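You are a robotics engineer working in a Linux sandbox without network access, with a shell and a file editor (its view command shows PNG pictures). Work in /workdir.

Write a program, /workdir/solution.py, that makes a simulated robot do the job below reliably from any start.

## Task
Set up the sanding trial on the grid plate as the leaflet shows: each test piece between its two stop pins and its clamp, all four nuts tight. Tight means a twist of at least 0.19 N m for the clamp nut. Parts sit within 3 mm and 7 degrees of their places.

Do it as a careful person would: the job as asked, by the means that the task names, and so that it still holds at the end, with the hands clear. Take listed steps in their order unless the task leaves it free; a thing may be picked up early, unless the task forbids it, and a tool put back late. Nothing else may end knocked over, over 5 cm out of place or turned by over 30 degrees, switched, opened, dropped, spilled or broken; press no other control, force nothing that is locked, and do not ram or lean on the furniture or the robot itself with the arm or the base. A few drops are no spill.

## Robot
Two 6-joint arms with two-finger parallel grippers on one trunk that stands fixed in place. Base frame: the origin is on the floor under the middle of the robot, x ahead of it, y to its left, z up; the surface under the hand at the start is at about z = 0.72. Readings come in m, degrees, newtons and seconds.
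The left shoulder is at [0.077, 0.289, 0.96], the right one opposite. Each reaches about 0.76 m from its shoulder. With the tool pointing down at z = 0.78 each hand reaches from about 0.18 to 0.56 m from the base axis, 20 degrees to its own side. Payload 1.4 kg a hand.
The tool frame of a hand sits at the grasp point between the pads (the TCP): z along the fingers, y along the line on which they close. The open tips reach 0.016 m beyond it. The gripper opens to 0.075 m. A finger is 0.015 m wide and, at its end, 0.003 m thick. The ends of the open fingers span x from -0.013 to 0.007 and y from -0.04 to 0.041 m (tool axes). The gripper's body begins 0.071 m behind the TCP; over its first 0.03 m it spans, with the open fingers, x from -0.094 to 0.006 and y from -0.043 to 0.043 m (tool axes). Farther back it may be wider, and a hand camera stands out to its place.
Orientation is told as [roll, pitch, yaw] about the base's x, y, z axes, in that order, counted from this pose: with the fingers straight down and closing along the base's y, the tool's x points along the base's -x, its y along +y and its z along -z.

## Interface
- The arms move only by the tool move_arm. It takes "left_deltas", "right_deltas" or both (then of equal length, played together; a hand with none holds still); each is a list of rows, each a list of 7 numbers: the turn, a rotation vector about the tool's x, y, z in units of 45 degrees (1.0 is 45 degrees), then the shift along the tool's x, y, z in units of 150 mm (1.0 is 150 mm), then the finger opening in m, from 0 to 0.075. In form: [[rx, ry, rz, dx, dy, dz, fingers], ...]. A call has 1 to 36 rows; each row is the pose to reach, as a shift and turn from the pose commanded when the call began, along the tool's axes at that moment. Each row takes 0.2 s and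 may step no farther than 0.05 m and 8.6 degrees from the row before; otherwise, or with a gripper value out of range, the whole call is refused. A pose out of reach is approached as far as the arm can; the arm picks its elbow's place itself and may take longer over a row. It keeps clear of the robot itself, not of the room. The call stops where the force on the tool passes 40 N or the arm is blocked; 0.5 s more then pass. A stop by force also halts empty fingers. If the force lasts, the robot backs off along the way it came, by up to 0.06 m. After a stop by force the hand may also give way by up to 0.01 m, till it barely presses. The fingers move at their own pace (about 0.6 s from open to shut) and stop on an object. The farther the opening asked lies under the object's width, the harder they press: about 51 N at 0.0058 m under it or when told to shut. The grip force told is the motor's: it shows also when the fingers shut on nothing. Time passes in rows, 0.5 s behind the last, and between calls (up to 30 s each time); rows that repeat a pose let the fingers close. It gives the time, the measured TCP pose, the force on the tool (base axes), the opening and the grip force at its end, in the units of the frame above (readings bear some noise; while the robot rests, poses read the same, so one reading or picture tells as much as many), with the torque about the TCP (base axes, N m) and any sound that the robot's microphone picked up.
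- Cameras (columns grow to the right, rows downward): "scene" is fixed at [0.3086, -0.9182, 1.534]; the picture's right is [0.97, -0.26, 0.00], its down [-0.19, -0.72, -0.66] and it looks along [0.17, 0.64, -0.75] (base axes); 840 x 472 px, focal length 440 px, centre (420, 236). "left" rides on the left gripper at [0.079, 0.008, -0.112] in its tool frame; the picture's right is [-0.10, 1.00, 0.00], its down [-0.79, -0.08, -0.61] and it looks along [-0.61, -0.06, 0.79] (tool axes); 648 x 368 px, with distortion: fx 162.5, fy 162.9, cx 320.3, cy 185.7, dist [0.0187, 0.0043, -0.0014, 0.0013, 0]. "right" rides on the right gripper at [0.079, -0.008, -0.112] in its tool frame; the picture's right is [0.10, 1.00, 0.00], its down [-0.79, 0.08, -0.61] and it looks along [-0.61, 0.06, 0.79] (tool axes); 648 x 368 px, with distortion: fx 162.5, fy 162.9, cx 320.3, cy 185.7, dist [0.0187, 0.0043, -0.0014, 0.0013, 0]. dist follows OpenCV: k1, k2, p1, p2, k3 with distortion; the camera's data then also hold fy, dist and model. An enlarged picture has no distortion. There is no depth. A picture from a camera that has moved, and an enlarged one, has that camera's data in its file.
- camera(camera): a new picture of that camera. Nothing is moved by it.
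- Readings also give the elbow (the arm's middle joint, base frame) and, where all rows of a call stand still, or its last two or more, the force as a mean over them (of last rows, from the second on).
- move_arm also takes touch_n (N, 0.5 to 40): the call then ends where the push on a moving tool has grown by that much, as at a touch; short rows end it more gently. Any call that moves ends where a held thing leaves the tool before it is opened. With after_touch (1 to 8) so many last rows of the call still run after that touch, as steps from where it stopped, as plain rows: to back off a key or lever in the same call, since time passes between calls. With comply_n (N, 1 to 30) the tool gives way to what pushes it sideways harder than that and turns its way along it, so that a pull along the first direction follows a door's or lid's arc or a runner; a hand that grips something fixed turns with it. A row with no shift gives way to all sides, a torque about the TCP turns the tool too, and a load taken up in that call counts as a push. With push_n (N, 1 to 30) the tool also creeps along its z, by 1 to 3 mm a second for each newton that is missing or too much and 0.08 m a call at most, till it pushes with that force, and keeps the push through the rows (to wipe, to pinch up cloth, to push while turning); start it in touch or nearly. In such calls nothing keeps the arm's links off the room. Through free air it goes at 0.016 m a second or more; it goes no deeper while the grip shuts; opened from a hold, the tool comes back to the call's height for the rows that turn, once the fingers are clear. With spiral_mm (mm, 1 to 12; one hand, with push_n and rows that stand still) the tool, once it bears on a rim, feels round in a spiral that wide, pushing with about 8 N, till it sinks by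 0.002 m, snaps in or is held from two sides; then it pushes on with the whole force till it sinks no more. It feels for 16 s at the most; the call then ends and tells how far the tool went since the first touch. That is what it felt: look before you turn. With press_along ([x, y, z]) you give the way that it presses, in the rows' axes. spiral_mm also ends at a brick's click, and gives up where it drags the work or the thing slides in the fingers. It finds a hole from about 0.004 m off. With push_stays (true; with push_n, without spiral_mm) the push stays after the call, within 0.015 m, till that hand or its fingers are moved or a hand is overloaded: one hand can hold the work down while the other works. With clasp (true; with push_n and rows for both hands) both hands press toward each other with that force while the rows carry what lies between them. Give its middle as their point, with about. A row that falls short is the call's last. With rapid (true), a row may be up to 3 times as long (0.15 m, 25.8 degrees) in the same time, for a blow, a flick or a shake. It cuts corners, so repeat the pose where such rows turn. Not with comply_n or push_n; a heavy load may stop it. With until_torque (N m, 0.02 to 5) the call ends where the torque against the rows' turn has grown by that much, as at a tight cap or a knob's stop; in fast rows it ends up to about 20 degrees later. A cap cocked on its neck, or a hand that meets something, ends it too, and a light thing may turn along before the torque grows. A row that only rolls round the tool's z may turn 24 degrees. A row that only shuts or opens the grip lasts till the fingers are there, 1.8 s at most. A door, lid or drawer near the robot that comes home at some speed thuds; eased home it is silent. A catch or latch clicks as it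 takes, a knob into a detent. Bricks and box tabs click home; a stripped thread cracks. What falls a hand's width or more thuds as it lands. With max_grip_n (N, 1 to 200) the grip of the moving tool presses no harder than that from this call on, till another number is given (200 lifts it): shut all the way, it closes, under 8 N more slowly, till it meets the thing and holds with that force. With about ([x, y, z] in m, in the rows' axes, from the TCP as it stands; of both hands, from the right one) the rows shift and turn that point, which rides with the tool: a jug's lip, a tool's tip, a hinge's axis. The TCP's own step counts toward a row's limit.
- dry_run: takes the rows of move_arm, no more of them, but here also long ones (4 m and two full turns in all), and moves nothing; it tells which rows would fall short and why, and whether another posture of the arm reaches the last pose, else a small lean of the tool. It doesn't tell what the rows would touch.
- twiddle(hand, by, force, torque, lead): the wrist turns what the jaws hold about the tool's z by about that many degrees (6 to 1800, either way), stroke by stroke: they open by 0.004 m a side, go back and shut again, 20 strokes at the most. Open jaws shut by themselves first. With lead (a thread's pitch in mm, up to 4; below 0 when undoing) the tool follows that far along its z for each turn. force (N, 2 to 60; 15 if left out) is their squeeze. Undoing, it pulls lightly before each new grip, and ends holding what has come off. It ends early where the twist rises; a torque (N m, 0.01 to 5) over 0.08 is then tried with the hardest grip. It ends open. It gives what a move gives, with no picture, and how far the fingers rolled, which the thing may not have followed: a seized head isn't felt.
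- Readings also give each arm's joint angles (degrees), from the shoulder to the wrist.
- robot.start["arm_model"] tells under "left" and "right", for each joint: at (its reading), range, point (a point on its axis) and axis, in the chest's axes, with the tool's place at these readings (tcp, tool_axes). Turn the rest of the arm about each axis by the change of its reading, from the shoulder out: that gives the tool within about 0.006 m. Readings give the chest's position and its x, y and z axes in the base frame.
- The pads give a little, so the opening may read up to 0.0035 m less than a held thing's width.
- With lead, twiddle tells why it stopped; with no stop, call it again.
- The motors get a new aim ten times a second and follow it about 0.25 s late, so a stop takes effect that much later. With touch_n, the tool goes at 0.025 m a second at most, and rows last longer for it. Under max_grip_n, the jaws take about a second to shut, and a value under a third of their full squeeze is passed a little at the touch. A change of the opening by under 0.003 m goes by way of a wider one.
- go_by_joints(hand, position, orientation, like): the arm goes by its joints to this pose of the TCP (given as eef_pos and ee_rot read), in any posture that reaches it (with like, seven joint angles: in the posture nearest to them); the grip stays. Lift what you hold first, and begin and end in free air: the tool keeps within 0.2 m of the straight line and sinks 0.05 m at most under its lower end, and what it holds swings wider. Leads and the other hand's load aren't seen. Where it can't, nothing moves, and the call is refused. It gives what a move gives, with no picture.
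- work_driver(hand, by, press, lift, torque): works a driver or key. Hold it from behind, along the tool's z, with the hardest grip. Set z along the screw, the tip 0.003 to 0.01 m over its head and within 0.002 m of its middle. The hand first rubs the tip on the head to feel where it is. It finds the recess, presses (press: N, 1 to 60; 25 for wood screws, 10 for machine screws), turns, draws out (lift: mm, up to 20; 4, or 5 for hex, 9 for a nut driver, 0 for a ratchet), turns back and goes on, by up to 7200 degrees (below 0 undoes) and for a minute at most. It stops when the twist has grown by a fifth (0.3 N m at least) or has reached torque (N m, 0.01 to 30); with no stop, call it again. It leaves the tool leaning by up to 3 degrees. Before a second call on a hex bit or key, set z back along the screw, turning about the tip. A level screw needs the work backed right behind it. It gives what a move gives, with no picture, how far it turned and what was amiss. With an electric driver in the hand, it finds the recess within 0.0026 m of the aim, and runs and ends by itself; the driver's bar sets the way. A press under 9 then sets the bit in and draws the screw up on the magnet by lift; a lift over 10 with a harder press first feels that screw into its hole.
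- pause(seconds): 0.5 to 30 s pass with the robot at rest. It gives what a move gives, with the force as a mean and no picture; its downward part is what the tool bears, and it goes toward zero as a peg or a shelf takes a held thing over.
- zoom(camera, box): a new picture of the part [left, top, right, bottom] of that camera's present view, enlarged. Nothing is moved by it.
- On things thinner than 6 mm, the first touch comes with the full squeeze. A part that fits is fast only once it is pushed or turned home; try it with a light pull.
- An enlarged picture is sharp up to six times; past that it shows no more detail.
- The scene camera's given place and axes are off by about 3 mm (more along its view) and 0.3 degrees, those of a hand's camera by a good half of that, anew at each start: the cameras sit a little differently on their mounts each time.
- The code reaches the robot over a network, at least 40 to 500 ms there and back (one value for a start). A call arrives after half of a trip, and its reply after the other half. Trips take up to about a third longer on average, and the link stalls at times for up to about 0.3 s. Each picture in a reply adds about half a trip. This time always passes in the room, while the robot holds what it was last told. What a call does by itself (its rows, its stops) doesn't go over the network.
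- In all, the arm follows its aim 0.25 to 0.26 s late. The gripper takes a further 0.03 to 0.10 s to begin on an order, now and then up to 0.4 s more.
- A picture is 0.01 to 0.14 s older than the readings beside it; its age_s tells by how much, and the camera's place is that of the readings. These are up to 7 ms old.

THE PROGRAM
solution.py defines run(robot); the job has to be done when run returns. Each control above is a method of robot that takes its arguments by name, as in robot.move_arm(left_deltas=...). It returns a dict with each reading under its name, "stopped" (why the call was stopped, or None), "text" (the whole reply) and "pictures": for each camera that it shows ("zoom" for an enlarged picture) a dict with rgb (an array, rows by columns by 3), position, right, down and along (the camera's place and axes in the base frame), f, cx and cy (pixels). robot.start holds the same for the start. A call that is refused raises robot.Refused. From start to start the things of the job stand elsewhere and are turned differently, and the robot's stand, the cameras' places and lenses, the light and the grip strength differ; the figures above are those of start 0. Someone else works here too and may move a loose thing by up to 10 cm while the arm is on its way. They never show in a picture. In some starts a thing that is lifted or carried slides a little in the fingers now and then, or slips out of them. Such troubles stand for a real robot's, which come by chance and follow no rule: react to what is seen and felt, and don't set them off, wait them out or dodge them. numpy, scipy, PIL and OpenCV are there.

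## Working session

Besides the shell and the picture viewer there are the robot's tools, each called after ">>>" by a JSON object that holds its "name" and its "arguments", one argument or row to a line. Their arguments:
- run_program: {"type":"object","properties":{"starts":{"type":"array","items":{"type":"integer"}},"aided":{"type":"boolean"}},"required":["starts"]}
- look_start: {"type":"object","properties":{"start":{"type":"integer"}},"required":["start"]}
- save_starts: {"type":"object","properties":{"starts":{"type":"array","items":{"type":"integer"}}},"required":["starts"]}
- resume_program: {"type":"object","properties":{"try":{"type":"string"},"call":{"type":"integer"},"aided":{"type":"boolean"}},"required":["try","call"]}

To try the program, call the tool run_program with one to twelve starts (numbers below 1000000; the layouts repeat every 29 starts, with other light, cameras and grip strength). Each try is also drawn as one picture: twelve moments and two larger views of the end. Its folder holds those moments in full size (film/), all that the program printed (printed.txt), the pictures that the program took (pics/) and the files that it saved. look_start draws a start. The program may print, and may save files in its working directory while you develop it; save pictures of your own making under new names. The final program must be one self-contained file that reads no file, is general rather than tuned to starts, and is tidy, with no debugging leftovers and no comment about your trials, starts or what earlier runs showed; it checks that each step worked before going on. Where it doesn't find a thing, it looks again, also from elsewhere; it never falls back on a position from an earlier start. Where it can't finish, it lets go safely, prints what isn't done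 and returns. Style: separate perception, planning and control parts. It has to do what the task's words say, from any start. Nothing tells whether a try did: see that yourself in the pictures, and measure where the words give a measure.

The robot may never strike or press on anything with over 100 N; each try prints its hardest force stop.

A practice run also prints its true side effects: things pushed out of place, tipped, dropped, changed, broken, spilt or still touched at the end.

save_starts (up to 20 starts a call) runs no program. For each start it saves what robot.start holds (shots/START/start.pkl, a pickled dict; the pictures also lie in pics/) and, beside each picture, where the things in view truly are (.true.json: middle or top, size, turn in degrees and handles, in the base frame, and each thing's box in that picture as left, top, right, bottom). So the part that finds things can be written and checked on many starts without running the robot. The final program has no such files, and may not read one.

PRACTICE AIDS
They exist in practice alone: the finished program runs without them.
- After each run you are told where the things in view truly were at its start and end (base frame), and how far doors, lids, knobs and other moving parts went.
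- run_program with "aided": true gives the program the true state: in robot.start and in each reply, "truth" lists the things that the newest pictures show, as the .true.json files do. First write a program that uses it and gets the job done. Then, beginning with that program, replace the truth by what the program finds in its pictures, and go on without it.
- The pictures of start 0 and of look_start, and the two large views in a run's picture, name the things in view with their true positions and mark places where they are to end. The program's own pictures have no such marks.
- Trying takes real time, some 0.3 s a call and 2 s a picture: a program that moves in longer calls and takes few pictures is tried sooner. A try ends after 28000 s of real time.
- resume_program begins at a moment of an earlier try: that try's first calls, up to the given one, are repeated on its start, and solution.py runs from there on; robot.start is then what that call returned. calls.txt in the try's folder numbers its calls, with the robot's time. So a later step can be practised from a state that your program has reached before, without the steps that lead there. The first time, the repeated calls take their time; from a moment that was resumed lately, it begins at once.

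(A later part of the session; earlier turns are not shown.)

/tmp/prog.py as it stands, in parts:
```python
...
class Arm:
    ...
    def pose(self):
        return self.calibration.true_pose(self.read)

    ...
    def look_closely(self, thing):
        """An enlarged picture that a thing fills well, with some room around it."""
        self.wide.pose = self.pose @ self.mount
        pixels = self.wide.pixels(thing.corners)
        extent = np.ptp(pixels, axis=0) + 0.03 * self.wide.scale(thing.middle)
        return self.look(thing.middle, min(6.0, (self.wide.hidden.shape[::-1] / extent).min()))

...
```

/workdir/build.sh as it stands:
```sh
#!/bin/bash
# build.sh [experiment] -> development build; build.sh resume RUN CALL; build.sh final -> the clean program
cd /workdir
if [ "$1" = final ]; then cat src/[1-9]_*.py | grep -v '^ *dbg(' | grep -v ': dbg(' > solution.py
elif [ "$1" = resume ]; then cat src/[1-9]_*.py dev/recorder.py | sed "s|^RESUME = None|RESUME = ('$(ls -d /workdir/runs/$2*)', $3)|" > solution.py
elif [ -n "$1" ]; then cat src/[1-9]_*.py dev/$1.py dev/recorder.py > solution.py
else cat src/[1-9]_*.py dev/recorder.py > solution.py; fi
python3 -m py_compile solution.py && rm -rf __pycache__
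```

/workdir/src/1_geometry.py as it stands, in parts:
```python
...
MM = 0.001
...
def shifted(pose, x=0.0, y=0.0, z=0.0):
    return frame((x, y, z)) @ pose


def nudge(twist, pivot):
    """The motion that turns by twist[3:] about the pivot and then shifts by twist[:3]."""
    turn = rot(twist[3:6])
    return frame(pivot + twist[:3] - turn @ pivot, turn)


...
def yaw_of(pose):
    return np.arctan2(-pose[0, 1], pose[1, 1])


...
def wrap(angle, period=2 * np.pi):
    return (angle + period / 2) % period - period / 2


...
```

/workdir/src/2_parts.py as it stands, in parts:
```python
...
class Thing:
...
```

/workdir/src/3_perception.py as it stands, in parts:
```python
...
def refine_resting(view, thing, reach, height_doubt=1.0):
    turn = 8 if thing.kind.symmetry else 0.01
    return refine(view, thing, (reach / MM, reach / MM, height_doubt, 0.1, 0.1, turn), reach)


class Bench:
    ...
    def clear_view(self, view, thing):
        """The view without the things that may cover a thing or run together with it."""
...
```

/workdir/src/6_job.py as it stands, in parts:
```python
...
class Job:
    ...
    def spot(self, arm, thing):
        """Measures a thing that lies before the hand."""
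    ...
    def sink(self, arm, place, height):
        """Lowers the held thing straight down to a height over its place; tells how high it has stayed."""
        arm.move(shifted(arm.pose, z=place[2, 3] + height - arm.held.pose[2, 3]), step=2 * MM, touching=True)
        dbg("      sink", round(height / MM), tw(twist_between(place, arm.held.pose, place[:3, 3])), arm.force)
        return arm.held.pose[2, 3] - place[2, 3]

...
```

```bash
cd /workdir && cat src/5_control.py src/6_job.py
```

```text
# ======================================================================================
# Control
# ======================================================================================

class Trouble(Exception):
    """A step did not work out."""


class Arm:
    """One arm with its gripper and camera. Poses are true poses in the plate's frame."""

    def __init__(self, robot, side):
        start = robot.start
        self.robot, self.side = robot, side
        self.chain = Chain(start["arm_model"][side], frame(start["chest position"], np.array(start["chest axes"]).T))
        self.outward = 1 if side == "left" else -1
        self.grip = OPEN
        self.held = self.hold = self.calibration = None     # hold is the tool's pose in the held thing's frame
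        self._note(start)
        self.calibration = Calibration(self.chain, np.eye(4), self.angles)
        self.drive = Drive(self.chain, self.read)
        picture = start["pictures"][side]
        self.gains = colour_cast(picture["rgb"])
        self.wide = View(picture, self.gains)
        self.mount = inv(self.read) @ self.wide.pose
        self.ready = self.parked = False

    # ---- readings

    def _note(self, reply):
        side = self.side
        turn = Rotation.from_euler("xyz", reply[side + "_ee_rot"], degrees=True).as_matrix()
        self.read = frame(reply[side + "_eef_pos"], turn @ tool_axes(0, 0))
        self.opening = reply[side + "_opening"]
        self.force = np.array(reply[side + "_force"])
        self.angles = self.chain.solve(self.read)
        if self.calibration:
            self.calibration.follow(self.angles)
        if self.held:
            self.held.pose = self.pose @ inv(self.hold)
        return reply

    @property
    def pose(self):
        return self.calibration.true_pose(self.read)

    @property
    def load(self):
        """The corners of the held thing in the tool's frame."""
        return apply(inv(self.hold), self.held.kind.corners) if self.held else np.zeros((0, 3))

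    def in_base(self, x, y, z, yaw=0, tilt=0):
        return inv(self.calibration.plate) @ frame((x, y, z), tool_axes(yaw * DEG, tilt * DEG))

    # ---- moving

    def _rows(self, base, poses):
        steps = [inv(base) @ pose for pose in poses]
        return [[*(rotvec(step) / (45 * DEG)).tolist(), *(step[:3, 3] / 0.15).tolist(), float(self.grip)] for step in steps]

    def _send(self, aims, **options):
        """Sends the motors through these aims, in rows that are short enough."""
        starts = [self.drive.aim] + aims[:-1]
        aims = [row for start, end in zip(starts, aims) for row in self._line(start, end, 0.048, 8.3 * DEG)]
        self.parked = False
        while aims:
            batch, aims = aims[:36], aims[36:]
            rows = self._rows(self.drive.aim, batch)
            reply = self._note(self.robot.move_arm(**{self.side + "_deltas": rows}, **options))
            self.drive.aim = batch[-1]
            short = any("out of reach" in key for key in reply)
            if short or reply["stopped"]:
                self.drive.revise(self.angles, self.calibration.load, 1.0)
                raise Trouble(f"the {self.side} arm " + ("fell short" if short else f"was stopped: {reply['stopped']}"))
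            if self.held and self.grip == 0 and self.opening < 3 * MM:
                raise Trouble(f"the {self.held.kind.name} slipped out of the fingers")
        return reply

    def _line(self, start, end, step, turn=6 * DEG):
        twist = twist_between(start, end, start[:3, 3])
        count = int(np.ceil(max(np.linalg.norm(twist[:3]) / step, np.linalg.norm(twist[3:]) / turn, 1e-6)))
        return [nudge(twist * (k + 1) / count, start[:3, 3]) @ start for k in range(count)]

    def _swing(self, start, angles, end, end_angles):
        """Read poses along a joint motion, with the lowest point kept to a straight ramp."""
        shares = np.linspace(0, 1, 121)
        poses = [self.chain.forward(angles + share * (end_angles - angles))[0] for share in shares]
        heights = np.linspace(lowest(start, self.load), lowest(end, self.load), len(shares))
        path = [start]
        for k, (share, pose) in enumerate(zip(shares, poses)):
            pose[2, 3] += heights[k] - lowest(pose, self.load)
            gap = twist_between(path[-1], pose, path[-1][:3, 3])
            pace = 0.5 if len(path) == 1 or share > 0.93 else 1.0
            if k and (np.linalg.norm(gap[:3]) > 0.04 * pace or np.linalg.norm(gap[3:]) > 7.5 * DEG * pace):
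                path.append(poses[k - 1])
        return path[1:] + self._line(path[-1], end, 0.04)

    def _path(self, goals, step):
        """Read poses through the goals: straight to near ones, by the joints to far ones."""
        poses, last, angles = [], self.read, self.angles
        for goal in goals:
            found = self.calibration.reading_for(goal)
            if found is None:
                raise Trouble(f"the {self.side} hand cannot reach {np.round(goal[:3, 3], 3)}")
            read, next_angles = found
            far = distance(last, read) > 0.06 or np.abs(next_angles - angles)[[0, 5]].max() > 25 * DEG
            poses += self._swing(last, angles, read, next_angles) if far else self._line(last, read, step)
            last, angles = read, next_angles
        return poses

    def move(self, *goals, grip=None, step=0.015, touching=False):
        """Goes through the goals. With touching, something may hold the hand back on the way."""
        self.grip = self.grip if grip is None else grip
        start, poses = self.read, self._path(goals, step)
        self._send(self.drive.aims(self.angles, poses + poses[-1:], self.calibration.load))
        if not touching:
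            way, miss = (np.linalg.norm((pose - poses[-1])[:3, 3]) for pose in (start, self.read))
            self.drive.revise(self.angles, self.calibration.load, min(1.0, 0.4 + way / 0.2 + (miss / (5 * MM)) ** 2))
        dbg("         move miss", tw(twist_between(poses[-1], self.read, poses[-1][:3, 3])), "way", round(np.linalg.norm((start - poses[-1])[:3, 3]) / MM), self.force)

    def raised(self, pose):
        return shifted(pose, z=max(0, TRAVEL - lowest(pose, self.load)))

    def travel(self, goal, grip=None):
        """Rises clear of everything and goes to the goal, or to a clear height above it."""
        low = lowest(self.pose, self.load) < TRAVEL - 8 * MM
        if low:
            self.move(self.raised(self.pose))
        self.move(self.raised(goal), grip=grip)

    def can_reach(self, *goals):
        """Asks the robot whether the arm gets through these poses without meeting itself."""
        try:
            poses = self._path(goals, 0.1)
        except Trouble:
            return False
        poses = poses[::-1][::int(np.ceil(len(poses) / 36))][::-1]
        try:
            reply = self.robot.dry_run(**{self.side + "_deltas": self._rows(self.drive.aim, poses)})
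        except self.robot.Refused:
            return True
        return not any("fall short" in key for key in reply)

    def park(self):
        if not self.parked:
            self.travel(self.in_base(0.24, 0.54 * self.outward, 0.9, 35 * self.outward))
            self.parked = True

        self.grip = opening
        return self._send([self.drive.aim] * 2)

    def twiddle(self, degrees, **options):
        reply = self._note(self.robot.twiddle(hand=self.side, by=degrees, **options))
        self.grip = self.opening
        self.drive.revise(self.angles, self.calibration.load, 1.0)
        return reply

    def take(self, thing):
        self.held, self.hold, self.calibration.load = thing, inv(thing.pose) @ self.pose, thing.kind.mass

    def let_go(self, room=10 * MM):
        self.held, self.calibration.load = None, 0.0
        if self.grip == 0:
            self.set_grip(min(OPEN, self.opening + room))

    # ---- looking

    def look(self, at=None, zoom=1.0):
        """A picture from the hand camera, enlarged about a point if asked."""
        self.wide.pose = self.pose @ self.mount
        if zoom > 1:
            size = np.array(self.wide.hidden.shape[::-1])
            half = size / zoom / 2
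            middle = np.clip(self.wide.pixels(at), half, size - half)
            corners = np.round(np.r_[middle - half, middle + half]).astype(int).tolist()
            picture = self.robot.zoom(camera=self.side, box=corners)["pictures"]["zoom"]
        else:
            picture = self.robot.camera(camera=self.side)["pictures"][self.side]
        view = View(picture, self.gains)
        view.pose = self.pose @ self.mount
        body = box(100, 130, -100, -58) + (-0.044, 0, 0)
        view.hide([apply(self.pose, solid) for solid in finger_solids(self.opening) + [body]])
        return view

    def look_closely(self, thing):
        """An enlarged picture that a thing fills well, with some room around it."""
        self.wide.pose = self.pose @ self.mount
        pixels = self.wide.pixels(thing.corners)
        extent = np.ptp(pixels, axis=0) + 0.03 * self.wide.scale(thing.middle)
        return self.look(thing.middle, min(6.0, (self.wide.hidden.shape[::-1] / extent).min()))

    def fix_mount(self):
        """Finds how the camera sits on the hand from the outline of the fingers."""
        tool = self.pose
        view = self.look(tool[:3, 3], 2.2)
        view.hidden[:] = 0
        view.hide([apply(tool, box(120, 160, -100, -45) + (-0.05, 0, 0))])
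        fingers = [apply(tool, solid) for solid in finger_solids(self.opening)]
        prior = np.diag([3 * MM] * 3 + [0.2 * DEG] * 3) ** 2
        fit = fit_solids(view, [(fingers, "shade")], 5 * MM, prior, view.pose[:3, 3])
        if fit.edges > 0.5:
            self.mount = inv(tool) @ inv(nudge(fit.twist, view.pose[:3, 3])) @ view.pose
        dbg("   mount", pp(self.mount), round(fit.edges, 2))
        return fit.edges > 0.5

    def fix_on_plate(self, view, things):
        """Corrects the hand's pose by what the picture shows of the plate between the things."""
        pivot = self.pose[:3, 3]
        fit = fit_plate(view.without(things), self.calibration.doubt(), pivot)
        dbg("      plate", tw(fit.twist), "sd", tw(np.sqrt(np.diag(fit.spread)))[:3], round(fit.edges, 2), fit.spots)
        if fit.spots < 5:
            return False
        self.calibration.learn(self.read, inv(nudge(fit.twist, pivot)) @ self.pose, fit.spread)
        view.pose = self.pose @ self.mount
        if self.held:
            self.held.pose = self.pose @ inv(self.hold)
        return True


# ======================================================================================
# The job
# ======================================================================================

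THREAD_LEAD = 1.25      # mm
NUT_TORQUE = 0.35       # N m

# Where the hands look from, in the base frame: x, y, z, yaw and tilt.
LOOKOUTS = {
    "right": [(0.32, -0.22, 0.96, 0, 10), (0.30, -0.50, 0.96, -10, 5), (0.46, -0.50, 0.96, -10, 20),
              (0.32, -0.68, 0.96, -30, 15), (0.48, -0.25, 0.96, 0, 20), (0.26, -0.36, 0.93, 0, -15)],
    "left": [(0.32, 0.04, 0.96, -25, 15), (0.30, 0.22, 0.96, 0, 5), (0.48, 0.10, 0.96, -20, 25),
             (0.42, 0.34, 0.96, 0, 15), (0.26, 0.12, 0.93, -20, -15)],
}
KINDS = (RACK, PIN, CLAMP, NUT) + PIECES


class Moved(Trouble):
    """A thing is not where it was last seen."""


class Job:
    def __init__(self, robot):
        self.right, self.left = self.arms = [Arm(robot, "right"), Arm(robot, "left")]
        self.bench = Bench()

    # ---- getting to know the bench

    def use(self, arm):
        """Clears the way for an arm."""
        for other in self.arms:
            if other is not arm:
                other.park()

    def prepare(self, arm):
        """Finds the plate and teaches the arm how its readings relate to it."""
        self.use(arm)
        mounted = False
        for spot in LOOKOUTS[arm.side]:
            arm.travel(arm.in_base(*spot), grip=OPEN)
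            mounted = mounted or arm.fix_mount()
            plate = find_plate(arm.look())
            if plate is not None:
                break
        else:
            raise Trouble("the grid plate was not found")
        dbg("   plate at", pp(plate))
        arm.calibration = Calibration(arm.chain, plate, arm.angles)
        shoulder = apply(inv(plate), arm.chain.shoulder)
        for x, y, z, turn, tilt in ((0, 0.12, 0.12, 0, 10), (0, 0.12, 0.08, 55, 0), (0.04, 0.08, 0.08, 0, 35),
                                    (-0.02, 0.12, 0.07, -55, 0), (-0.06, 0.14, 0.07, 0, -15)):
            y *= arm.outward
            goal = frame((x, y, z), tool_axes(np.arctan2(y - shoulder[1], x - shoulder[0]) + turn * DEG, tilt * DEG))
            if arm.calibration.reading_for(goal):
                arm.travel(goal)
                arm.ready |= arm.fix_on_plate(arm.look(), [])
                mounted = mounted or arm.fix_mount()
        if not arm.ready:
            raise Trouble(f"the {arm.side} camera could not make out the plate's holes")

    def glance(self, arm, kinds=KINDS):
        """Takes a wide picture, to correct the hand's pose and to see what lies around."""
        view = arm.look()
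        fixed = arm.fix_on_plate(view, self.bench.placed + self.bench.loose + [arm.held] * bool(arm.held))
        if kinds:
            self.bench.notice(view.without([arm.held] * bool(arm.held)), kinds)
        return fixed

    def survey(self, arm, enough):
        """Looks around from one place after another until enough() holds."""
        self.use(arm)
        for count, spot in enumerate(LOOKOUTS[arm.side]):
            if count >= 3 and enough():
                break
            arm.travel(arm.in_base(*spot), grip=OPEN)
            self.glance(arm)
        for t in self.bench.loose: dbg("   knows", t.kind.name, pp(arm.calibration.plate @ frame(t.middle, t.pose[:3, :3])), round(t.score, 2))

    def find(self, kind, goal):
        """A loose thing of a kind, the nearest to the goal."""
        for arm in self.arms[::-1] if kind in PIECES else self.arms:
            if not self.bench.of_kind(kind):
                self.survey(arm, lambda: self.bench.of_kind(kind))
        if not self.bench.of_kind(kind):
            raise Trouble(f"no loose {kind.name} was found")
        shoulder = inv(self.right.calibration.plate) @ frame(self.right.chain.shoulder)
        return min(self.bench.of_kind(kind), key=lambda t: distance(t.pose, shoulder) + 0.3 * distance(t.pose, goal))

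    # ---- taking and carrying

    def spot(self, arm, thing):
        """Measures a thing that lies before the hand."""
        view = self.bench.clear_view(arm.look_closely(thing), thing)
        seen = max((refine_resting(view, thing, reach * MM) for reach in (3, 7)), key=lambda t: t.score)
        dbg("      spot", tw(twist_between(thing.pose, seen.pose, thing.middle)), round(seen.score, 2), "z", round(seen.pose[2, 3] / MM, 1))
        if seen.score < 0.55:
            self.bench.loose.remove(thing)
            raise Moved(f"the {thing.kind.name} is not where it was seen")
        thing.pose = seen.pose

    def pick(self, arm, thing, grasp):
        planned = thing.pose
        arm.travel(planned @ grasp.tool, grip=grasp.opening)
        self.glance(arm)
        if thing not in self.bench.loose or not same_place(thing, Thing(thing.kind, planned)):
            raise Moved(f"the {thing.kind.name} is not where it was seen")
        turn = wrap(yaw_of(thing.pose) - yaw_of(planned), thing.kind.symmetry) if thing.kind.symmetry else 0
        thing.pose = frame(thing.pose[:3, 3], rot((0, 0, turn)) @ planned[:3, :3])
        self.spot(arm, thing)
        goal = thing.pose @ grasp.tool
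        arm.move(shifted(goal, z=thing.corners[:, 2].max() + 5 * MM - lowest(goal)))
        self.spot(arm, thing)
        for _ in range(4):
            arm.move(thing.pose @ grasp.tool, step=6 * MM)
            miss = twist_between(arm.pose, thing.pose @ grasp.tool, arm.pose[:3, 3])
            dbg("      grasp miss", tw(miss), arm.force)
            if np.linalg.norm(miss[:3]) < 1.5 * MM:
                break
        self.spot(arm, thing)
        before = inv(thing.pose) @ arm.pose
        arm.set_grip(0)
        dbg("      closed", arm.opening, arm.force)
        if abs(arm.opening - grasp.width) > 6 * MM:
            arm.let_go()
            raise Moved(f"the fingers missed the {thing.kind.name}")
        self.bench.loose.remove(thing)
        arm.take(thing)
        arm.hold = before @ frame((0, apply(inv(before), thing.kind.middle)[1], 0))
        self.check_hold(arm)
        thing.seated = False
        arm.move(shifted(arm.pose, z=15 * MM), arm.raised(arm.pose), step=5 * MM)
        dbg("      lifted", arm.opening, arm.force)

    def check_hold(self, arm):
        """Measures how the thing sits in the fingers."""
        thing = Thing(arm.held.kind, arm.pose @ inv(arm.hold), seated=arm.held.seated)
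        spread = (1.0, 0.7, 0.7, 1.0, 0.7, 4.0 if thing.kind is CLAMP else 1.0)
        seen = refine(arm.look_closely(thing), thing, spread, 4 * MM, arm.pose[:3, :3])
        dbg("      hold", tw(twist_between(inv(arm.hold), inv(arm.pose) @ seen.pose, apply(inv(arm.pose), thing.middle))), round(seen.score, 2))
        if seen.score > 0.5:
            arm.hold, arm.held.pose = inv(seen.pose) @ arm.pose, seen.pose

    def fetch(self, kind, goal):
        """Takes a thing so that it can go to the goal, putting it down to change the grasp if need be."""
        for _ in range(4):
            thing = self.find(kind, goal)
            for leg in plan_legs(self.arms, self.bench, thing, goal):
                arm, start, end = leg.arm, thing.pose @ leg.grasp.tool, leg.place @ leg.grasp.tool
                self.use(arm)
                low = shifted(start, x=-8 * MM, z=-8 * MM)
                if arm.can_reach(arm.raised(start), low, arm.raised(start), arm.raised(end), end):
                    break
            else:
                raise Trouble(f"no way was found to bring the {kind.name} to its place")
            self.pick(arm, thing, leg.grasp)
            arm.travel(leg.place @ arm.hold)
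            if leg.final:
                return arm, leg.place
            self.glance(arm)
            self.check_hold(arm)
            arm.move(shifted(leg.place, z=5 * MM) @ arm.hold)
            arm.move(shifted(leg.place, z=-1.5 * MM) @ arm.hold, step=2 * MM)
            thing.pose = leg.place
            self.bench.loose.append(thing)
            arm.let_go()
        raise Trouble(f"the {kind.name} could not be brought to its place")

    def line_up(self, arm, place, within):
        """Lowers the held thing to a place in free air, by sight, so that the joints keep moving one way."""
        for height in (8, 3, 0, -0.7, 7, 3, 0, -0.7, 7, 3, 0):
            arm.move(shifted(place, z=height * MM) @ arm.hold, step=6 * MM)
            self.glance(arm, ())
            miss = twist_between(arm.held.pose, place, place[:3, 3])
            dbg("      line up", height, tw(miss), arm.force)
            if height < 4 and np.linalg.norm(miss[:2]) < within and np.linalg.norm(miss[3:]) < 1 * DEG:
                return

    def sink(self, arm, place, height):
        """Lowers the held thing straight down to a height over its place; tells how high it has stayed."""
        arm.move(shifted(arm.pose, z=place[2, 3] + height - arm.held.pose[2, 3]), step=2 * MM, touching=True)
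        dbg("      sink", round(height / MM), tw(twist_between(place, arm.held.pose, place[:3, 3])), arm.force)
        return arm.held.pose[2, 3] - place[2, 3]

    def fit_in(self, arm, place, mouth):
        """Fits the held thing into its hole or over its stud, which it meets at the height of mouth."""
        for attempt in range(8):
            aside = 0.4 * attempt * MM * np.array([np.cos(2.4 * attempt), np.sin(2.4 * attempt)])
            self.line_up(arm, shifted(place, *aside, mouth + 3 * MM), 0.7 * MM)
            if self.sink(arm, place, mouth - 7 * MM) < mouth - 3.5 * MM:
                if any(self.sink(arm, place, -depth * MM) < 1.5 * MM for depth in (2, 6, 10)):
                    return
            arm.move(shifted(arm.pose, z=place[2, 3] + mouth + 12 * MM - arm.held.pose[2, 3]), step=5 * MM)
            self.check_hold(arm)
        raise Trouble(f"the {arm.held.kind.name} does not go into its place")

    def leave(self, arm, place):
        """Lets the held thing go at its place and backs off."""
        thing = arm.held
        dbg("      leave at", tw(twist_between(place, thing.pose, place[:3, 3])), arm.force)
        arm.let_go()
        thing.pose, thing.seated = place, thing.kind is PIN
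        self.bench.placed.append(thing)
        arm.move(arm.raised(arm.pose), step=8 * MM)
        self.glance(arm, ())
        seen = refine_resting(self.bench.clear_view(arm.look_closely(thing), thing), thing, 4 * MM, 2)
        dbg("   placed", tw(twist_between(place, seen.pose, place[:3, 3])), round(seen.score, 2))

    # ---- the steps

    def set_pin(self, goal):
        arm, place = self.fetch(PIN, goal)
        self.glance(arm)
        self.check_hold(arm)
        self.fit_in(arm, place, 12 * MM)
        self.leave(arm, place)

    def set_piece(self, station):
        arm, place = self.fetch(station.piece, station.piece_place)
        self.glance(arm)
        self.check_hold(arm)
        arm.move(shifted(place, x=-5 * MM, z=24 * MM) @ arm.hold)
        self.line_up(arm, shifted(place, x=-2.5 * MM, z=3 * MM), 1.2 * MM)
        arm.move(shifted(place, x=1 * MM, z=1 * MM) @ arm.hold, step=1 * MM, touching=True)
        self.sink(arm, place, -2 * MM)
        self.leave(arm, place)

    def set_clamp(self, station):
        arm, place = self.fetch(CLAMP, station.clamp_place)
        self.glance(arm)
        self.check_hold(arm)
        self.fit_in(arm, place, STUD.size[2])
        self.leave(arm, place)

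    def set_nut(self, station):
        arm, place = self.fetch(NUT, station.nut_place)
        self.glance(arm)
        self.check_hold(arm)
        mouth = STUD.size[2] - place[2, 3]
        self.line_up(arm, shifted(place, z=mouth + 3 * MM), 0.6 * MM)
        self.sink(arm, place, mouth - 7 * MM)
        dbg("      nut on", tw(twist_between(place, arm.held.pose, place[:3, 3])), arm.force)
        for _ in range(4):
            reply = arm.twiddle(1080, force=15, torque=NUT_TORQUE, lead=THREAD_LEAD)
            dbg("      nut at", tw(twist_between(place, arm.held.pose, place[:3, 3])), arm.force)
            arm.look_closely(arm.held)
            if "twist" in reply["text"]:
                break
        self.leave(arm, place)

    def do(self):
        self.prepare(self.left)
        self.survey(self.left, lambda: all(self.bench.of_kind(kind) for kind in PIECES))
        self.prepare(self.right)
        self.survey(self.right, lambda: [len(self.bench.of_kind(k)) for k in (PIN, CLAMP, NUT)] >= [8, 4, 4])
        steps = [(self.set_pin, place) for station in STATIONS for place in station.pin_places]
        steps += [(step, station) for step in (self.set_piece, self.set_clamp, self.set_nut) for station in STATIONS]
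        for step, where in steps:
            for _ in range(3):
                dbg(step.__name__, getattr(where, "letter", ""))
                try:
                    step(where)
                    break
                except Moved as trouble:
                    dbg("!!", trouble)
        self.use(None)


def run(robot):
    Job(robot).do()
```

```bash
cd /workdir && cat dev/recorder.py dev/exp8.py dev/show.py dev/refit.py dev/replay.py; ls runs; cat runs/017*/dbg.txt | tail -150
```

```text
# ---- development harness (not part of the final program)
import pickle as _pickle, sys as _sys, traceback as _tb, time as _time
DEBUG = {"log": [], "t": 0.0, "out": _sys.stdout}
RESUME = None
def _pack(o):
    if isinstance(o, dict):
        return {k: (("png", cv2.imencode(".png", v)[1].tobytes()) if k == "rgb" else _pack(v)) for k, v in o.items()}
    return o
def _unpack(o):
    if isinstance(o, dict):
        return {k: (cv2.imdecode(np.frombuffer(v[1], np.uint8), cv2.IMREAD_COLOR) if k == "rgb" else _unpack(v)) for k, v in o.items()}
    return o
class Recorder:
    def __init__(self, robot):
        self._robot, self.start, self.Refused = robot, robot.start, robot.Refused
        self._old = None
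        if RESUME:
            self._old = open(RESUME[0] + "/calls.pkl", "rb"); self.start = _unpack(_pickle.load(self._old))
        self._f = open("calls.pkl", "wb"); _pickle.dump(_pack(dict(self.start)), self._f); self.n = 0
    def __getattr__(self, name):
        def call(**kw):
            self.n += 1; DEBUG["n"] = self.n
            try:
                if self._old and self.n <= RESUME[1]:
                    was, kw, r = _pickle.load(self._old)
                    if was != name: raise SystemExit(f"resume: call {self.n} was {was}, now {name}")
                    if isinstance(r, str): raise self.Refused(r)
                    r = _unpack(r)
                else:
                    r = getattr(self._robot, name)(**kw)
            except self.Refused as e:
                _pickle.dump((name, kw, str(e)), self._f); self._f.flush(); dbg("REFUSED", name, e); raise
            DEBUG["t"] = r.get("time_s", DEBUG["t"]); DEBUG["last"] = r
            _pickle.dump((name, kw, _pack(dict(r))), self._f); self._f.flush()
            extra = [l for l in r["text"].split("\n") if name not in ("zoom", "camera") and not any(l.startswith(p) for p in ("left_", "right_", "chest", "time_s", "left joints allow", "right joints allow", "every row is in"))]
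            if extra or r["stopped"]: dbg("        >>", name, {k: v for k, v in kw.items() if 'deltas' not in k and k != "press_along"}, "->", r['stopped'], extra)
            return r
        return call
def dbg(*a):
    with np.printoptions(precision=2, suppress=True, linewidth=200):
        print(f"#{DEBUG.get('n', 0)} {DEBUG['t']:.0f}s", *a, file=DEBUG["out"], flush=True)
def tw(t): return np.asarray(t)[:6] * [1e3, 1e3, 1e3, 1 / DEG, 1 / DEG, 1 / DEG]
def pp(T): return np.r_[T[:3, 3] * 1e3, np.round(rotvec(T) / DEG, 1)]
_run = run
def run(robot):
    DEBUG["out"] = open("dbg.txt", "w")
    try: _run(Recorder(robot))
    except Exception as e:
        dbg(_tb.format_exc()); print("CRASH", repr(e))
def run(robot):
    J = Job(robot)
    J.prepare(J.left); J.prepare(J.right)
    J.survey(J.right, lambda: all(len(J.bench.of_kind(k)) >= 4 for k in (CLAMP, NUT)))
    for step, where in [(step, station) for step in (J.set_clamp, J.set_nut) for station in STATIONS[:1:-1]]:
        for _ in range(3):
            dbg(step.__name__, where.letter)
            try: step(where); break
            except Moved as trouble: dbg("!!", trouble)
"""show.py RUN call call ... : replays a try with its own source and draws the fits made on these pictures."""
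import sys; sys.path.insert(0,'/workdir/dev')
from replay import *
import io, contextlib
def collect(folder, want, current="current" in sys.argv):
    m = program() if current else program(source=folder + "/solution.py")
    got = {}; m.DEBUG["out"] = open("/tmp/show.txt", "w")
    look, refine = m.Arm.look, m.refine
    def look2(self, *a, **k):
        v = look(self, *a, **k); v.n = m.DEBUG["n"]
        if want(v.n): got[v.n] = {"view": v, "fits": [], "tool": self.pose, "opening": self.opening, "arm": self}
        return v
    def refine2(view, thing, *a, **k):
        r = refine(view, thing, *a, **k)
        if getattr(view, "n", None) in got: got[view.n]["fits"].append((view, m.Thing(thing.kind, thing.pose.copy()), m.Thing(r.kind, r.pose.copy(), r.score)))
        return r
    m.Arm.look, m.refine = look2, refine2
    return m, got
if __name__ == "__main__":
    folder = glob.glob("/workdir/runs/" + sys.argv[1] + "*")[0]; calls = [int(a) for a in sys.argv[2:] if a.isdigit()]
    m, got = collect(folder, lambda n: n in calls)
    with contextlib.redirect_stdout(io.StringIO()):
        try: m._run(Replay(folder, m.DEBUG, stop=max(calls)))
        except (End, m.Trouble) as e: pass
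    ims = []
    for n in calls:
        if n not in got: print("no picture at", n); continue
        g = got[n]; v = g["view"]; im = draw(v, [], gamma=.65)
        if "raw" not in sys.argv:
            hid = g["fits"][-1][0].hidden if len(g["fits"]) == 1 else v.hidden
            cv2.drawContours(im, cv2.findContours(hid, cv2.RETR_LIST, cv2.CHAIN_APPROX_NONE)[0], -1, (0, 200, 255), 1)
            for vv, a, b in g["fits"]:
                draw(vv, a.solids, im, colour=(255, 255, 0)); draw(vv, b.solids, im, colour=(255, 0, 255) if b.score > .55 else (255, 0, 0))
        cv2.putText(im, str(n) + (" %.2f" % g["fits"][0][2].score if len(g["fits"]) == 1 else ""), (5, 20), 0, 0.7, (255, 255, 0), 2); ims.append(im)
    sheet(ims, 2 if len(ims) > 1 else 1, "show")
"""refit.py RUN call... : refits the recorded fits (same start poses) with the present models."""
import sys; sys.path.insert(0,'/workdir/dev')
from show import *
np.set_printoptions(precision=2, suppress=True, linewidth=220)
def recorded(run, want):
    folder = glob.glob("/workdir/runs/" + run + "*")[0]
    m = program(source=folder + "/solution.py"); m.DEBUG["out"] = open("/tmp/show.txt", "w"); out = []
    refine = m.refine
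    def refine2(view, thing, *a, **k):
        r = refine(view, thing, *a, **k)
        if want(m.DEBUG["n"], thing): out.append((m.DEBUG["n"], m.copy.copy(view), thing.kind.name, thing.pose.copy(), thing.seated, a, r.pose, r.score))
        return r
    m.refine = refine2
    with contextlib.redirect_stdout(io.StringIO()):
        try: m._run(Replay(folder, m.DEBUG))
        except (End, m.Trouble): pass
    return out
if __name__ == "__main__":
    calls = [int(a) for a in sys.argv[2:]]
    rec = recorded(sys.argv[1], lambda n, t: n in calls)
    m = program(); kinds = {k.name: k for k in m.KINDS}; ims = {}
    for n, v, name, pose, seated, a, old, score in rec:
        v.__class__ = m.View
        t = m.Thing(kinds[name], pose, seated=seated); r = m.refine(v, t, *a)
        print(n, name, "old", m.tw(m.twist_between(pose, old, t.middle)), round(score, 2), "new", m.tw(m.twist_between(pose, r.pose, t.middle)), round(r.score, 2), "z %.1f" % (r.pose[2, 3] * 1e3))
        im = draw(v, r.solids + [m.apply(r.pose, f) for f, c in r.kind.faces], gamma=.65); cv2.putText(im, str(n), (5, 20), 0, 0.7, (255, 255, 0), 2); ims[n] = im
    sheet(list(ims.values()), 2, "show")
"""Replays a recorded try against the present source, offline."""
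import pickle, sys, cv2, numpy as np, glob, os
def unpack(o):
    if isinstance(o, dict):
        return {k: (cv2.imdecode(np.frombuffer(v[1], np.uint8), cv2.IMREAD_COLOR) if k == "rgb" else unpack(v)) for k, v in o.items()}
    return o
def records(path):
    with open(path, "rb") as f:
        while True:
            try: yield pickle.load(f)
            except EOFError: return
class End(BaseException): pass
class Refused(Exception): pass
class Replay:
    Refused = Refused
    def __init__(self, folder, debug, stop=None, hook=None):
        self.it = records(folder + "/calls.pkl"); self.start = unpack(next(self.it)); self.n = 0; self.debug = debug; self.stop = stop
        self.pics = {}; self.hook = hook
    def __getattr__(self, name):
        def call(**kw):
            if self.stop is not None and self.n >= self.stop: raise End("stop")
            try: n, k, r = next(self.it)
            except StopIteration: raise End("end of record")
            self.n += 1; self.debug["n"] = self.n
            if n != name: raise End(f"call {self.n}: recorded {n}, now {name}")
            if isinstance(r, str): raise Refused(r)
            r = unpack(r); self.debug["t"] = r.get("time_s", self.debug["t"]); self.debug["last"] = r
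            return r
        return call
def program(extra=None, source=None):
    text = open(source).read() if source else "".join(open(f).read() for f in sorted(glob.glob("/workdir/src/[1-9]_*.py")) + ([f"/workdir/dev/{extra}.py"] if extra else []) + ["/workdir/dev/recorder.py"])
    open("/tmp/prog.py", "w").write(text)
    import types
    m = types.ModuleType("prog"); sys.modules["prog"] = m
    exec(compile(text, "/tmp/prog.py", "exec"), m.__dict__)
    return m
def rgb_of(view): return np.clip(np.exp(view.log) - 6, 0, 255).astype(np.uint8)
def draw(view, solids, im=None, k=1, colour=(255, 0, 255), gamma=1.0):
    if im is None:
        im = cv2.resize((255 * (rgb_of(view) / 255.) ** gamma).astype(np.uint8), None, fx=k, fy=k, interpolation=cv2.INTER_CUBIC)
    for s in solids:
        p = np.clip((view.pixels(s) + 0.5) * k - 0.5, -5000, 5000)
        cv2.polylines(im, [cv2.convexHull(np.round(p * 16).astype(np.int32))], True, colour, 1, cv2.LINE_AA, shift=4)
    return im
def sheet(ims, cols, name):
    h = max(i.shape[0] for i in ims); w = max(i.shape[1] for i in ims)
    out = np.zeros((h * -(-len(ims) // cols), w * cols, 3), np.uint8)
    for n, i in enumerate(ims): out[n // cols * h:n // cols * h + i.shape[0], n % cols * w:n % cols * w + i.shape[1]] = i
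    cv2.imwrite(f"/workdir/pics/{name}.png", out[:, :, ::-1])
if __name__ == "__main__":
    m = program()
    try: m._run(Replay(sys.argv[1], m.DEBUG))
    except End as e: print("END", e)
001_start0
003_start12
004_start12
005_start12
006_start0
006_start12
006_start4
007_start0
008_start12
009_start12
009_start3
010_start12
011_start12
012_start12
013_start12
014_start12
015_start12
016_start12
017_start12
#63 86s       sink 13 [ 1.34  0.29 13.38  0.22 -0.29 -0.25] [-0.9  1.2  0.1]
#64 89s          move miss [ 2.04 -1.2  12.82 -0.1   0.27  0.01] way 15 [-0.3  0.9 11.5]
#64 89s       sink -2 [ 3.35 -0.96 10.79  0.13 -0.07 -0.24] [-0.3  0.9 11.5]
#65 92s          move miss [ 0.07  0.   16.46  0.19  0.14 -0.24] way 17 [-2.3  0.4 13.7]
#65 92s       sink -6 [ 3.39 -0.9  10.36  0.33  0.01 -0.47] [-2.3  0.4 13.7]
#66 95s          move miss [ 1.69  0.11 17.56  0.22  0.45 -0.24] way 20 [-1.  -0.2 15.3]
#66 95s       sink -10 [ 4.91 -0.72  7.44  0.55  0.4  -0.7 ] [-1.  -0.2 15.3]
#67 97s          move miss [ 2.63 -0.71 -0.18  0.34 -0.39 -0.12] way 25 [ 0.4  0.  -2.2]
#68 97s       hold [0.54 0.68 2.07 2.41 3.19 2.35] 0.73
#69 98s          move miss [-1.25 -0.55 -1.14 -0.35  0.12 -0.08] way 9 [ 1.3  0.6 -1.3]
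#70 98s       plate [-0.02 -0.19 -0.27 -0.04  0.03  0.  ] sd [0.19 0.17 0.3 ] 0.93 18
#70 98s       line up 8 [ 1.28  0.51 -7.12  0.29 -0.09  0.09] [ 1.3  0.6 -1.3]
#71 100s          move miss [-1.4   0.18  0.45 -0.21 -0.    0.06] way 4 [-0.7 -0.8  2.2]
#72 100s       plate [-0.02 -0.17 -0.19 -0.05  0.04 -0.05] sd [0.18 0.15 0.26] 0.94 17
#72 100s       line up 3 [ 1.35  0.07 -3.62  0.15  0.04 -0.02] [-0.7 -0.8  2.2]
#73 101s          move miss [-2.    0.38 -1.07 -0.04  0.56  0.06] way 4 [-3.5 -0.3 -0.5]
#74 101s       plate [-0.44  0.29 -0.11  0.06  0.12  0.02] sd [0.17 0.15 0.25] 0.96 17
#74 101s       line up 0 [ 1.73 -0.04  1.05  0.1  -0.44 -0.04] [-3.5 -0.3 -0.5]
#75 103s          move miss [ 0.21 -0.53 -0.59 -0.02  0.05  0.03] way 2 [-0.4  0.4 -1.6]
#76 103s       plate [ 0.3  -0.03 -0.14 -0.02 -0.04 -0.01] sd [0.16 0.13 0.22] 0.99 18
#76 103s       line up -0.7 [ 0.11  0.5   1.14  0.01 -0.09 -0.03] [-0.4  0.4 -1.6]
#77 105s          move miss [ 1.71  0.41  0.45  0.18 -0.29  0.07] way 9 [-1.8  0.6  2.7]
#77 105s       sink 13 [ 1.43  0.25 13.5   0.16 -0.2   0.11] [-1.8  0.6  2.7]
#78 108s          move miss [1.05 1.01 9.06 0.29 0.12 0.06] way 16 [0.5 0.1 6.9]
#78 108s       sink -2 [ 2.42  1.35  7.01  0.46 -0.09  0.17] [0.5 0.1 6.9]
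#79 110s          move miss [ 0.45  0.04 12.58  0.    0.22  0.  ] way 13 [-2.   0.4 11.1]
#79 110s       sink -6 [2.73 1.38 6.49 0.46 0.1  0.18] [-2.   0.4 11.1]
#80 113s          move miss [ 0.68 -0.58 16.3  -0.01  0.02 -0.11] way 17 [-3.3  0.3 13.4]
#80 113s       sink -10 [3.33 0.77 6.19 0.46 0.11 0.08] [-3.3  0.3 13.4]
#81 115s          move miss [ 2.05 -0.08  0.47  0.28 -0.19  0.05] way 26 [ 0.7  0.  -1.1]
#82 115s       hold [-0.85  0.1   0.87  1.2   3.52  1.06] 0.78
#83 117s          move miss [ 1.26  0.11  1.01 -0.05 -0.07  0.02] way 7 [ 4.4  0.2 -1.6]
#84 117s       plate [-0.18  0.09 -0.38 -0.11  0.03  0.11] sd [0.2  0.17 0.28] 0.95 20
#84 117s       line up 8 [-1.48 -0.04 -9.41 -0.06  0.1   0.09] [ 4.4  0.2 -1.6]
#85 118s          move miss [ 0.29  0.12  0.29  0.24 -0.3   0.04] way 7 [ 0.8 -0.5  1.8]
#86 118s       plate [-0.18  0.28 -0.21  0.05  0.05  0.03] sd [0.19 0.15 0.25] 0.95 20
#86 118s       line up 3 [-0.63  0.   -3.53 -0.19  0.34 -0.03] [ 0.8 -0.5  1.8]
#87 121s          move miss [-2.25  0.91  0.47 -0.1   0.32  0.13] way 14 [-0.6 -0.1 -0.2]
#87 121s       sink 13 [-1.54 -0.57 13.4   0.09 -0.03  0.01] [-0.6 -0.1 -0.2]
#88 124s          move miss [-1.24  0.87  9.51 -0.    0.31  0.04] way 16 [-1.1 -1.7 11.2]
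#88 124s       sink -2 [-2.92  0.18  7.37  0.1   0.26  0.02] [-1.1 -1.7 11.2]
#89 126s          move miss [ 0.46  0.34 13.19 -0.01 -0.09  0.03] way 13 [ 0.  -1.1 15.1]
#89 126s       sink -6 [-2.49  0.39  7.09  0.1   0.17  0.02] [ 0.  -1.1 15.1]
#90 129s          move miss [ 0.98 -0.03 16.65 -0.01  0.01  0.04] way 17 [-1.7 -1.  19.2]
#90 129s       sink -10 [-1.66  0.48  6.5   0.1   0.17  0.1 ] [-1.7 -1.  19.2]
#91 131s          move miss [ 0.78  0.67 -1.32 -0.01  0.02 -0.04] way 26 [-0.5 -0.3 -2. ]
#92 131s       hold [-0.21  0.07  0.03 -0.5   1.94 -0.19] 0.8
#93 132s          move miss [-0.89  0.32 -0.01 -0.05  0.22 -0.13] way 1 [ 1.8 -0.8 -0.6]
#94 132s       plate [-0.02 -0.26 -0.24 -0.06  0.04 -0.13] sd [0.2  0.17 0.27] 0.87 20
#94 132s       line up 8 [ 0.96 -0.6  -8.18 -0.03 -0.17 -0.  ] [ 1.8 -0.8 -0.6]
#95 134s          move miss [-0.35  0.11  0.56 -0.19 -0.11 -0.16] way 6 [-0.4 -0.4  0.6]
#96 134s       plate [ 0.13 -0.11 -0.08 -0.02 -0.01  0.03] sd [0.19 0.15 0.24] 0.86 21
#96 134s       line up 3 [ 0.49 -0.11 -3.65  0.16  0.1   0.19] [-0.4 -0.4  0.6]
#97 136s          move miss [-0.69 -0.66  1.05 -0.02  0.01 -0.12] way 14 [-0.1  0.5  1.4]
#97 136s       sink 13 [-0.54  0.68 14.03 -0.18 -0.1  -0.23] [-0.1  0.5  1.4]
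#98 139s          move miss [-1.56 -0.27  9.4  -0.11  0.21 -0.02] way 16 [-2.5 -0.6 10.4]
#98 139s       sink -2 [-2.21  0.22  7.24 -0.27  0.1  -0.29] [-2.5 -0.6 10.4]
#99 142s          move miss [ 0.62 -0.15 13.1   0.08 -0.1  -0.02] way 13 [-0.9  0.3 14. ]
#99 142s       sink -6 [-1.73  0.36  6.96 -0.18  0.   -0.24] [-0.9  0.3 14. ]
#100 144s          move miss [ 0.85  0.43 16.87 -0.02 -0.1   0.08] way 17 [-2.9 -1.5 19.3]
#100 144s       sink -10 [-0.88  0.41  6.69 -0.19 -0.09 -0.26] [-2.9 -1.5 19.3]
#101 146s          move miss [-0.23 -0.25  0.17  0.08 -0.1  -0.08] way 26 [-0.2  1.  -1.9]
#102 146s       hold [-0.02  0.13 -0.18 -0.43  1.68  0.02] 0.8
#103 148s          move miss [-0.81  0.49  0.05 -0.02  0.26  0.02] way 2 [ 1.7 -1.  -1. ]
#104 148s       plate [-0.18 -0.14 -0.17 -0.03  0.05  0.03] sd [0.2  0.16 0.27] 0.86 20
#104 148s       line up 8 [ 0.71 -0.66 -8.18 -0.01 -0.2  -0.  ] [ 1.7 -1.  -1. ]
#105 149s          move miss [-0.41 -0.   -0.62 -0.3   0.02  0.05] way 6 [-0.4 -0.4  0.7]
#106 149s       plate [-0.21 -0.21 -0.15 -0.04  0.06 -0.  ] sd [0.19 0.14 0.24] 0.95 21
#106 149s       line up 3 [ 0.16  0.17 -2.53  0.25  0.04  0.01] [-0.4 -0.4  0.7]
#107 152s          move miss [ 0.38  0.07  0.35  0.08 -0.07  0.08] way 13 [-0.1  0.3  1.5]
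#107 152s       sink 13 [-1.36 -0.22 13.36 -0.18 -0.11  0.1 ] [-0.1  0.3  1.5]
#108 155s          move miss [ 0.85 -0.04  9.75 -0.02  0.02 -0.03] way 16 [-1.2 -1.  10.6]
#108 155s       sink -2 [-0.56 -0.12  7.64 -0.19 -0.1   0.1 ] [-1.2 -1.  10.6]
#109 157s          move miss [ 0.67 -0.72 13.31 -0.02 -0.08 -0.12] way 14 [-3.6 -1.1 16.5]
#109 157s       sink -6 [-0.02 -0.35  7.16 -0.19 -0.19  0.1 ] [-3.6 -1.1 16.5]
#110 160s          move miss [ 1.    0.15 16.79 -0.01  0.12 -0.03] way 17 [-4.  -1.  19.9]
#110 160s       sink -10 [ 0.86 -0.14  6.56 -0.19 -0.09  0.08] [-4.  -1.  19.9]
#111 162s          move miss [-0.09 -0.17  1.13  0.08 -0.08  0.21] way 26 [ 5.4  1.  -4. ]
#112 162s       hold [-0.21  0.04 -0.03 -0.03  2.1   0.09] 0.77
#113 163s          move miss [ 0.21 -1.4   0.62 -0.17 -0.03  0.04] way 3 [ 7.2 -0.1 -2.6]
#114 163s       plate [ 0.14  0.98  0.08  0.13 -0.04  0.23] sd [0.19 0.16 0.26] 0.98 24
#114 163s       line up 8 [-0.09  2.57 -8.52  0.31 -0.01  0.21] [ 7.2 -0.1 -2.6]
#115 165s          move miss [-0.55  0.41 -0.39  0.1  -0.21 -0.15] way 7 [-0.6 -0.6  0. ]
#116 165s       plate [-0.4  -0.71 -0.31 -0.13  0.11 -0.22] sd [0.18 0.15 0.23] 0.93 21
#116 165s       line up 3 [ 0.01 -1.25 -2.96 -0.23  0.32 -0.09] [-0.6 -0.6  0. ]
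#117 166s          move miss [-1.78 -0.8  -1.35  0.07  0.49 -0.25] way 4 [-1.  -0.4  0. ]
#118 166s       plate [-0.11  0.14 -0.02  0.02  0.04  0.01] sd [0.18 0.13 0.21] 0.84 22
#118 166s       line up 0 [ 1.89  0.98  1.45 -0.03 -0.45  0.24] [-1.  -0.4  0. ]
#119 168s          move miss [-0.21 -0.38 -0.16 -0.19 -0.03  0.15] way 3 [ 1.  -0.3 -1.5]
#120 168s       plate [ 0.22  0.03  0.08  0.06 -0.04 -0.07] sd [0.17 0.13 0.2 ] 0.85 21
#120 168s       line up -0.7 [ 0.42  0.45  0.93  0.25 -0.01 -0.2 ] [ 1.  -0.3 -1.5]
#121 170s          move miss [ 2.12  0.64  0.99 -0.   -0.19  0.09] way 9 [-0.1 -0.4  0.9]
#121 170s       sink 13 [ 3.47 -0.9  14.03 -0.25 -0.18  0.29] [-0.1 -0.4  0.9]
#122 173s          move miss [ 0.59  0.97  9.37  0.   -0.09  0.09] way 16 [-3.7 -1.2 11.1]
#122 173s       sink -2 [ 4.05  0.03  7.25 -0.24 -0.27  0.39] [-3.7 -1.2 11.1]
#123 175s          move miss [ 0.59 -0.34 13.15  0.   -0.09 -0.01] way 13 [-4.2 -0.6 16.8]
#123 175s       sink -6 [ 4.51 -0.01  6.98 -0.25 -0.37  0.46] [-4.2 -0.6 16.8]
#124 178s          move miss [ 4.26  2.19  5.54  0.21  0.1  -0.04] way 17 [ 2.4 -0.6  5.7]
#124 178s       sink -10 [ 8.74  2.04 -4.52 -0.04 -0.27  0.41] [ 2.4 -0.6  5.7]
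#124 178s       leave at [ 8.74  2.04 -4.52 -0.04 -0.27  0.41] [ 2.4 -0.6  5.7]
#126 181s          move miss [ 2.26  0.52  1.27 -0.1  -0.48  0.16] way 40 [ 0.3 -0.9 -1.3]
#127 181s       plate [-0.2  -0.06 -0.14 -0.03  0.04  0.01] sd [0.18 0.15 0.24] 0.89 25
#128 181s    placed [ 1.72  0.45 -3.31  0.03 -0.02  5.22] 0.72
#128 181s set_clamp C
#128 181s       leg right final cost 0.1 tilt 0 yaws 6 0 width 0.031
#130 184s          move miss [ 1.36  1.13  0.28  0.38 -0.16 -0.08] way 81 [-2.4  1.6  0.3]
#131 184s       plate [-0.59 -1.25 -0.27 -0.42  0.16  0.  ] sd [0.2  0.2  0.29] 0.92 27
#131 184s !! the clamp is not where it was seen
#131 184s set_clamp C
#131 184s       leg right final cost 0.7 tilt -20 yaws 4 0 width 0.031
#133 187s          move miss [-1.35 -2.1   0.63  0.    0.21  0.14] way 60 [-2.6  0.4  0.5]
#134 187s       plate [-0.98 -1.01  0.24 -0.37  0.31 -0.11] sd [0.3  0.3  0.38] 0.92 17
#135 187s       spot [-0.03  0.05 -1.51  0.03 -0.    0.12] 0.81 z -17.5
#136 189s          move miss [ 0.39  0.91 -1.78 -0.24  0.27  0.08] way 44 [-0.7 -1.1  2. ]
#137 189s       spot [ 0.61 -0.38 -4.37  0.02 -0.04  0.03] 0.84 z -21.9
#138 191s          move miss [-0.5   0.89  2.04 -0.12  0.14 -0.1 ] way 16 [0. 1. 3.]
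#138 191s       grasp miss [ 0.52 -0.9  -2.    0.1  -0.13  0.08] [0. 1. 3.]
#139 192s          move miss [-0.51  0.67  1.94  0.15  0.03 -0.01] way 2 [-0.2  0.3  3.1]
#139 192s       grasp miss [ 0.53 -0.67 -1.89 -0.15 -0.03  0.  ] [-0.2  0.3  3.1]
#140 194s          move miss [-0.52  0.44  1.84  0.05  0.14  0.03] way 2 [-0.4  0.8  4.7]
#140 194s       grasp miss [ 0.56 -0.38 -1.8  -0.05 -0.14 -0.01] [-0.4  0.8  4.7]
#141 195s          move miss [-0.53  0.33  1.84  0.04  0.14  0.03] way 2 [-0.1  2.7  4.7]
#141 195s       grasp miss [ 0.55 -0.33 -1.8  -0.05 -0.14 -0.03] [-0.1  2.7  4.7]
#142 195s       spot [ 0.79 -0.36 -1.66  0.03 -0.04  0.1 ] 0.66 z -23.6
#143 196s       closed 0.0338 [2.  1.6 4.2]
#144 196s       hold [ 0.87 -0.32 -0.99 -0.11 -0.1  -0.82] 0.71
#145 200s         >> move_arm {} -> stopped in row 15 (right hand): the held thing left the tool; the commanded pose is now the measured one ['stopped in row 15 (right hand): the held thing left the tool; the commanded pose is now the measured one']
#145 200s Traceback (most recent call last):
  File "solution.py", line 1559, in run
    try: _run(Recorder(robot))
         ~~~~^^^^^^^^^^^^^^^^^
  File "solution.py", line 1509, in run
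    try: step(where); break
         ~~~~^^^^^^^
  File "solution.py", line 1460, in set_clamp
    arm, place = self.fetch(CLAMP, station.clamp_place)
                 ~~~~~~~~~~^^^^^^^^^^^^^^^^^^^^^^^^^^^^
  File "solution.py", line 1387, in fetch
    self.pick(arm, thing, leg.grasp)
    ~~~~~~~~~^^^^^^^^^^^^^^^^^^^^^^^
  File "solution.py", line 1363, in pick
    arm.move(shifted(arm.pose, z=15 * MM), arm.raised(arm.pose), step=5 * MM)
    ~~~~~~~~^^^^^^^^^^^^^^^^^^^^^^^^^^^^^^^^^^^^^^^^^^^^^^^^^^^^^^^^^^^^^^^^^
  File "solution.py", line 1127, in move
    self._send(self.drive.aims(self.angles, poses + poses[-1:], self.calibration.load))
    ~~~~~~~~~~^^^^^^^^^^^^^^^^^^^^^^^^^^^^^^^^^^^^^^^^^^^^^^^^^^^^^^^^^^^^^^^^^^^^^^^^^
  File "solution.py", line 1086, in _send
    raise Trouble(f"the {self.side} arm " + ("fell short" if short else f"was stopped: {reply['stopped']}"))
<run_path>.Trouble: the right arm was stopped: stopped in row 15 (right hand): the held thing left the tool; the commanded pose is now the measured one
```

```bash
cd /workdir && python3 - <<'EOF'
import re
p='src/6_job.py'; s=open(p).read()
s=s.replace('''        view = self.bench.clear_view(arm.look_closely(thing), thing)
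        seen = max((refine_resting(view, thing, reach * MM) for reach in (3, 7)), key=lambda t: t.score)
''','''        view = self.bench.clear_view(arm.look_closely(thing), thing)
        start = Thing(thing.kind, slid(thing.pose, view.pose, floor), seated=thing.seated)
        seen = max((refine_resting(view, start, reach * MM) for reach in (3, 7)), key=lambda t: t.score)
''')
s=s.replace("def spot(self, arm, thing):","def spot(self, arm, thing, floor):")
s=s.replace("self.spot(arm, thing)","self.spot(arm, thing, floor)")
s=s.replace("        turn = wrap(yaw_of(thing.pose) - yaw_of(planned)","        floor = thing.pose[2, 3]\n        turn = wrap(yaw_of(thing.pose) - yaw_of(planned)")
s=s.replace('''            if self.sink(arm, place, mouth - 7 * MM) < mouth - 3.5 * MM:
                if any(self.sink(arm, place, -depth * MM) < 1.5 * MM for depth in (2, 6, 10)):''','''            if self.sink(arm, place, mouth - 8 * MM) < mouth - 4 * MM:
                if any(self.sink(arm, place, -depth * MM) < 3.5 * MM for depth in (3, 7)):''')
open(p,'w').write(s)
p='src/1_geometry.py'; s=open(p).read()
s=s.replace('''def nudge(twist, pivot):''','''def slid(pose, eye, height):
    """A pose moved along the line of sight to a height."""
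    ray = (pose - eye)[:3, 3]
    return shifted(pose, *ray * (height - pose[2, 3]) / ray[2])


def nudge(twist, pivot):''')
open(p,'w').write(s)
EOF
./build.sh exp8
```

```text
(no output)
```

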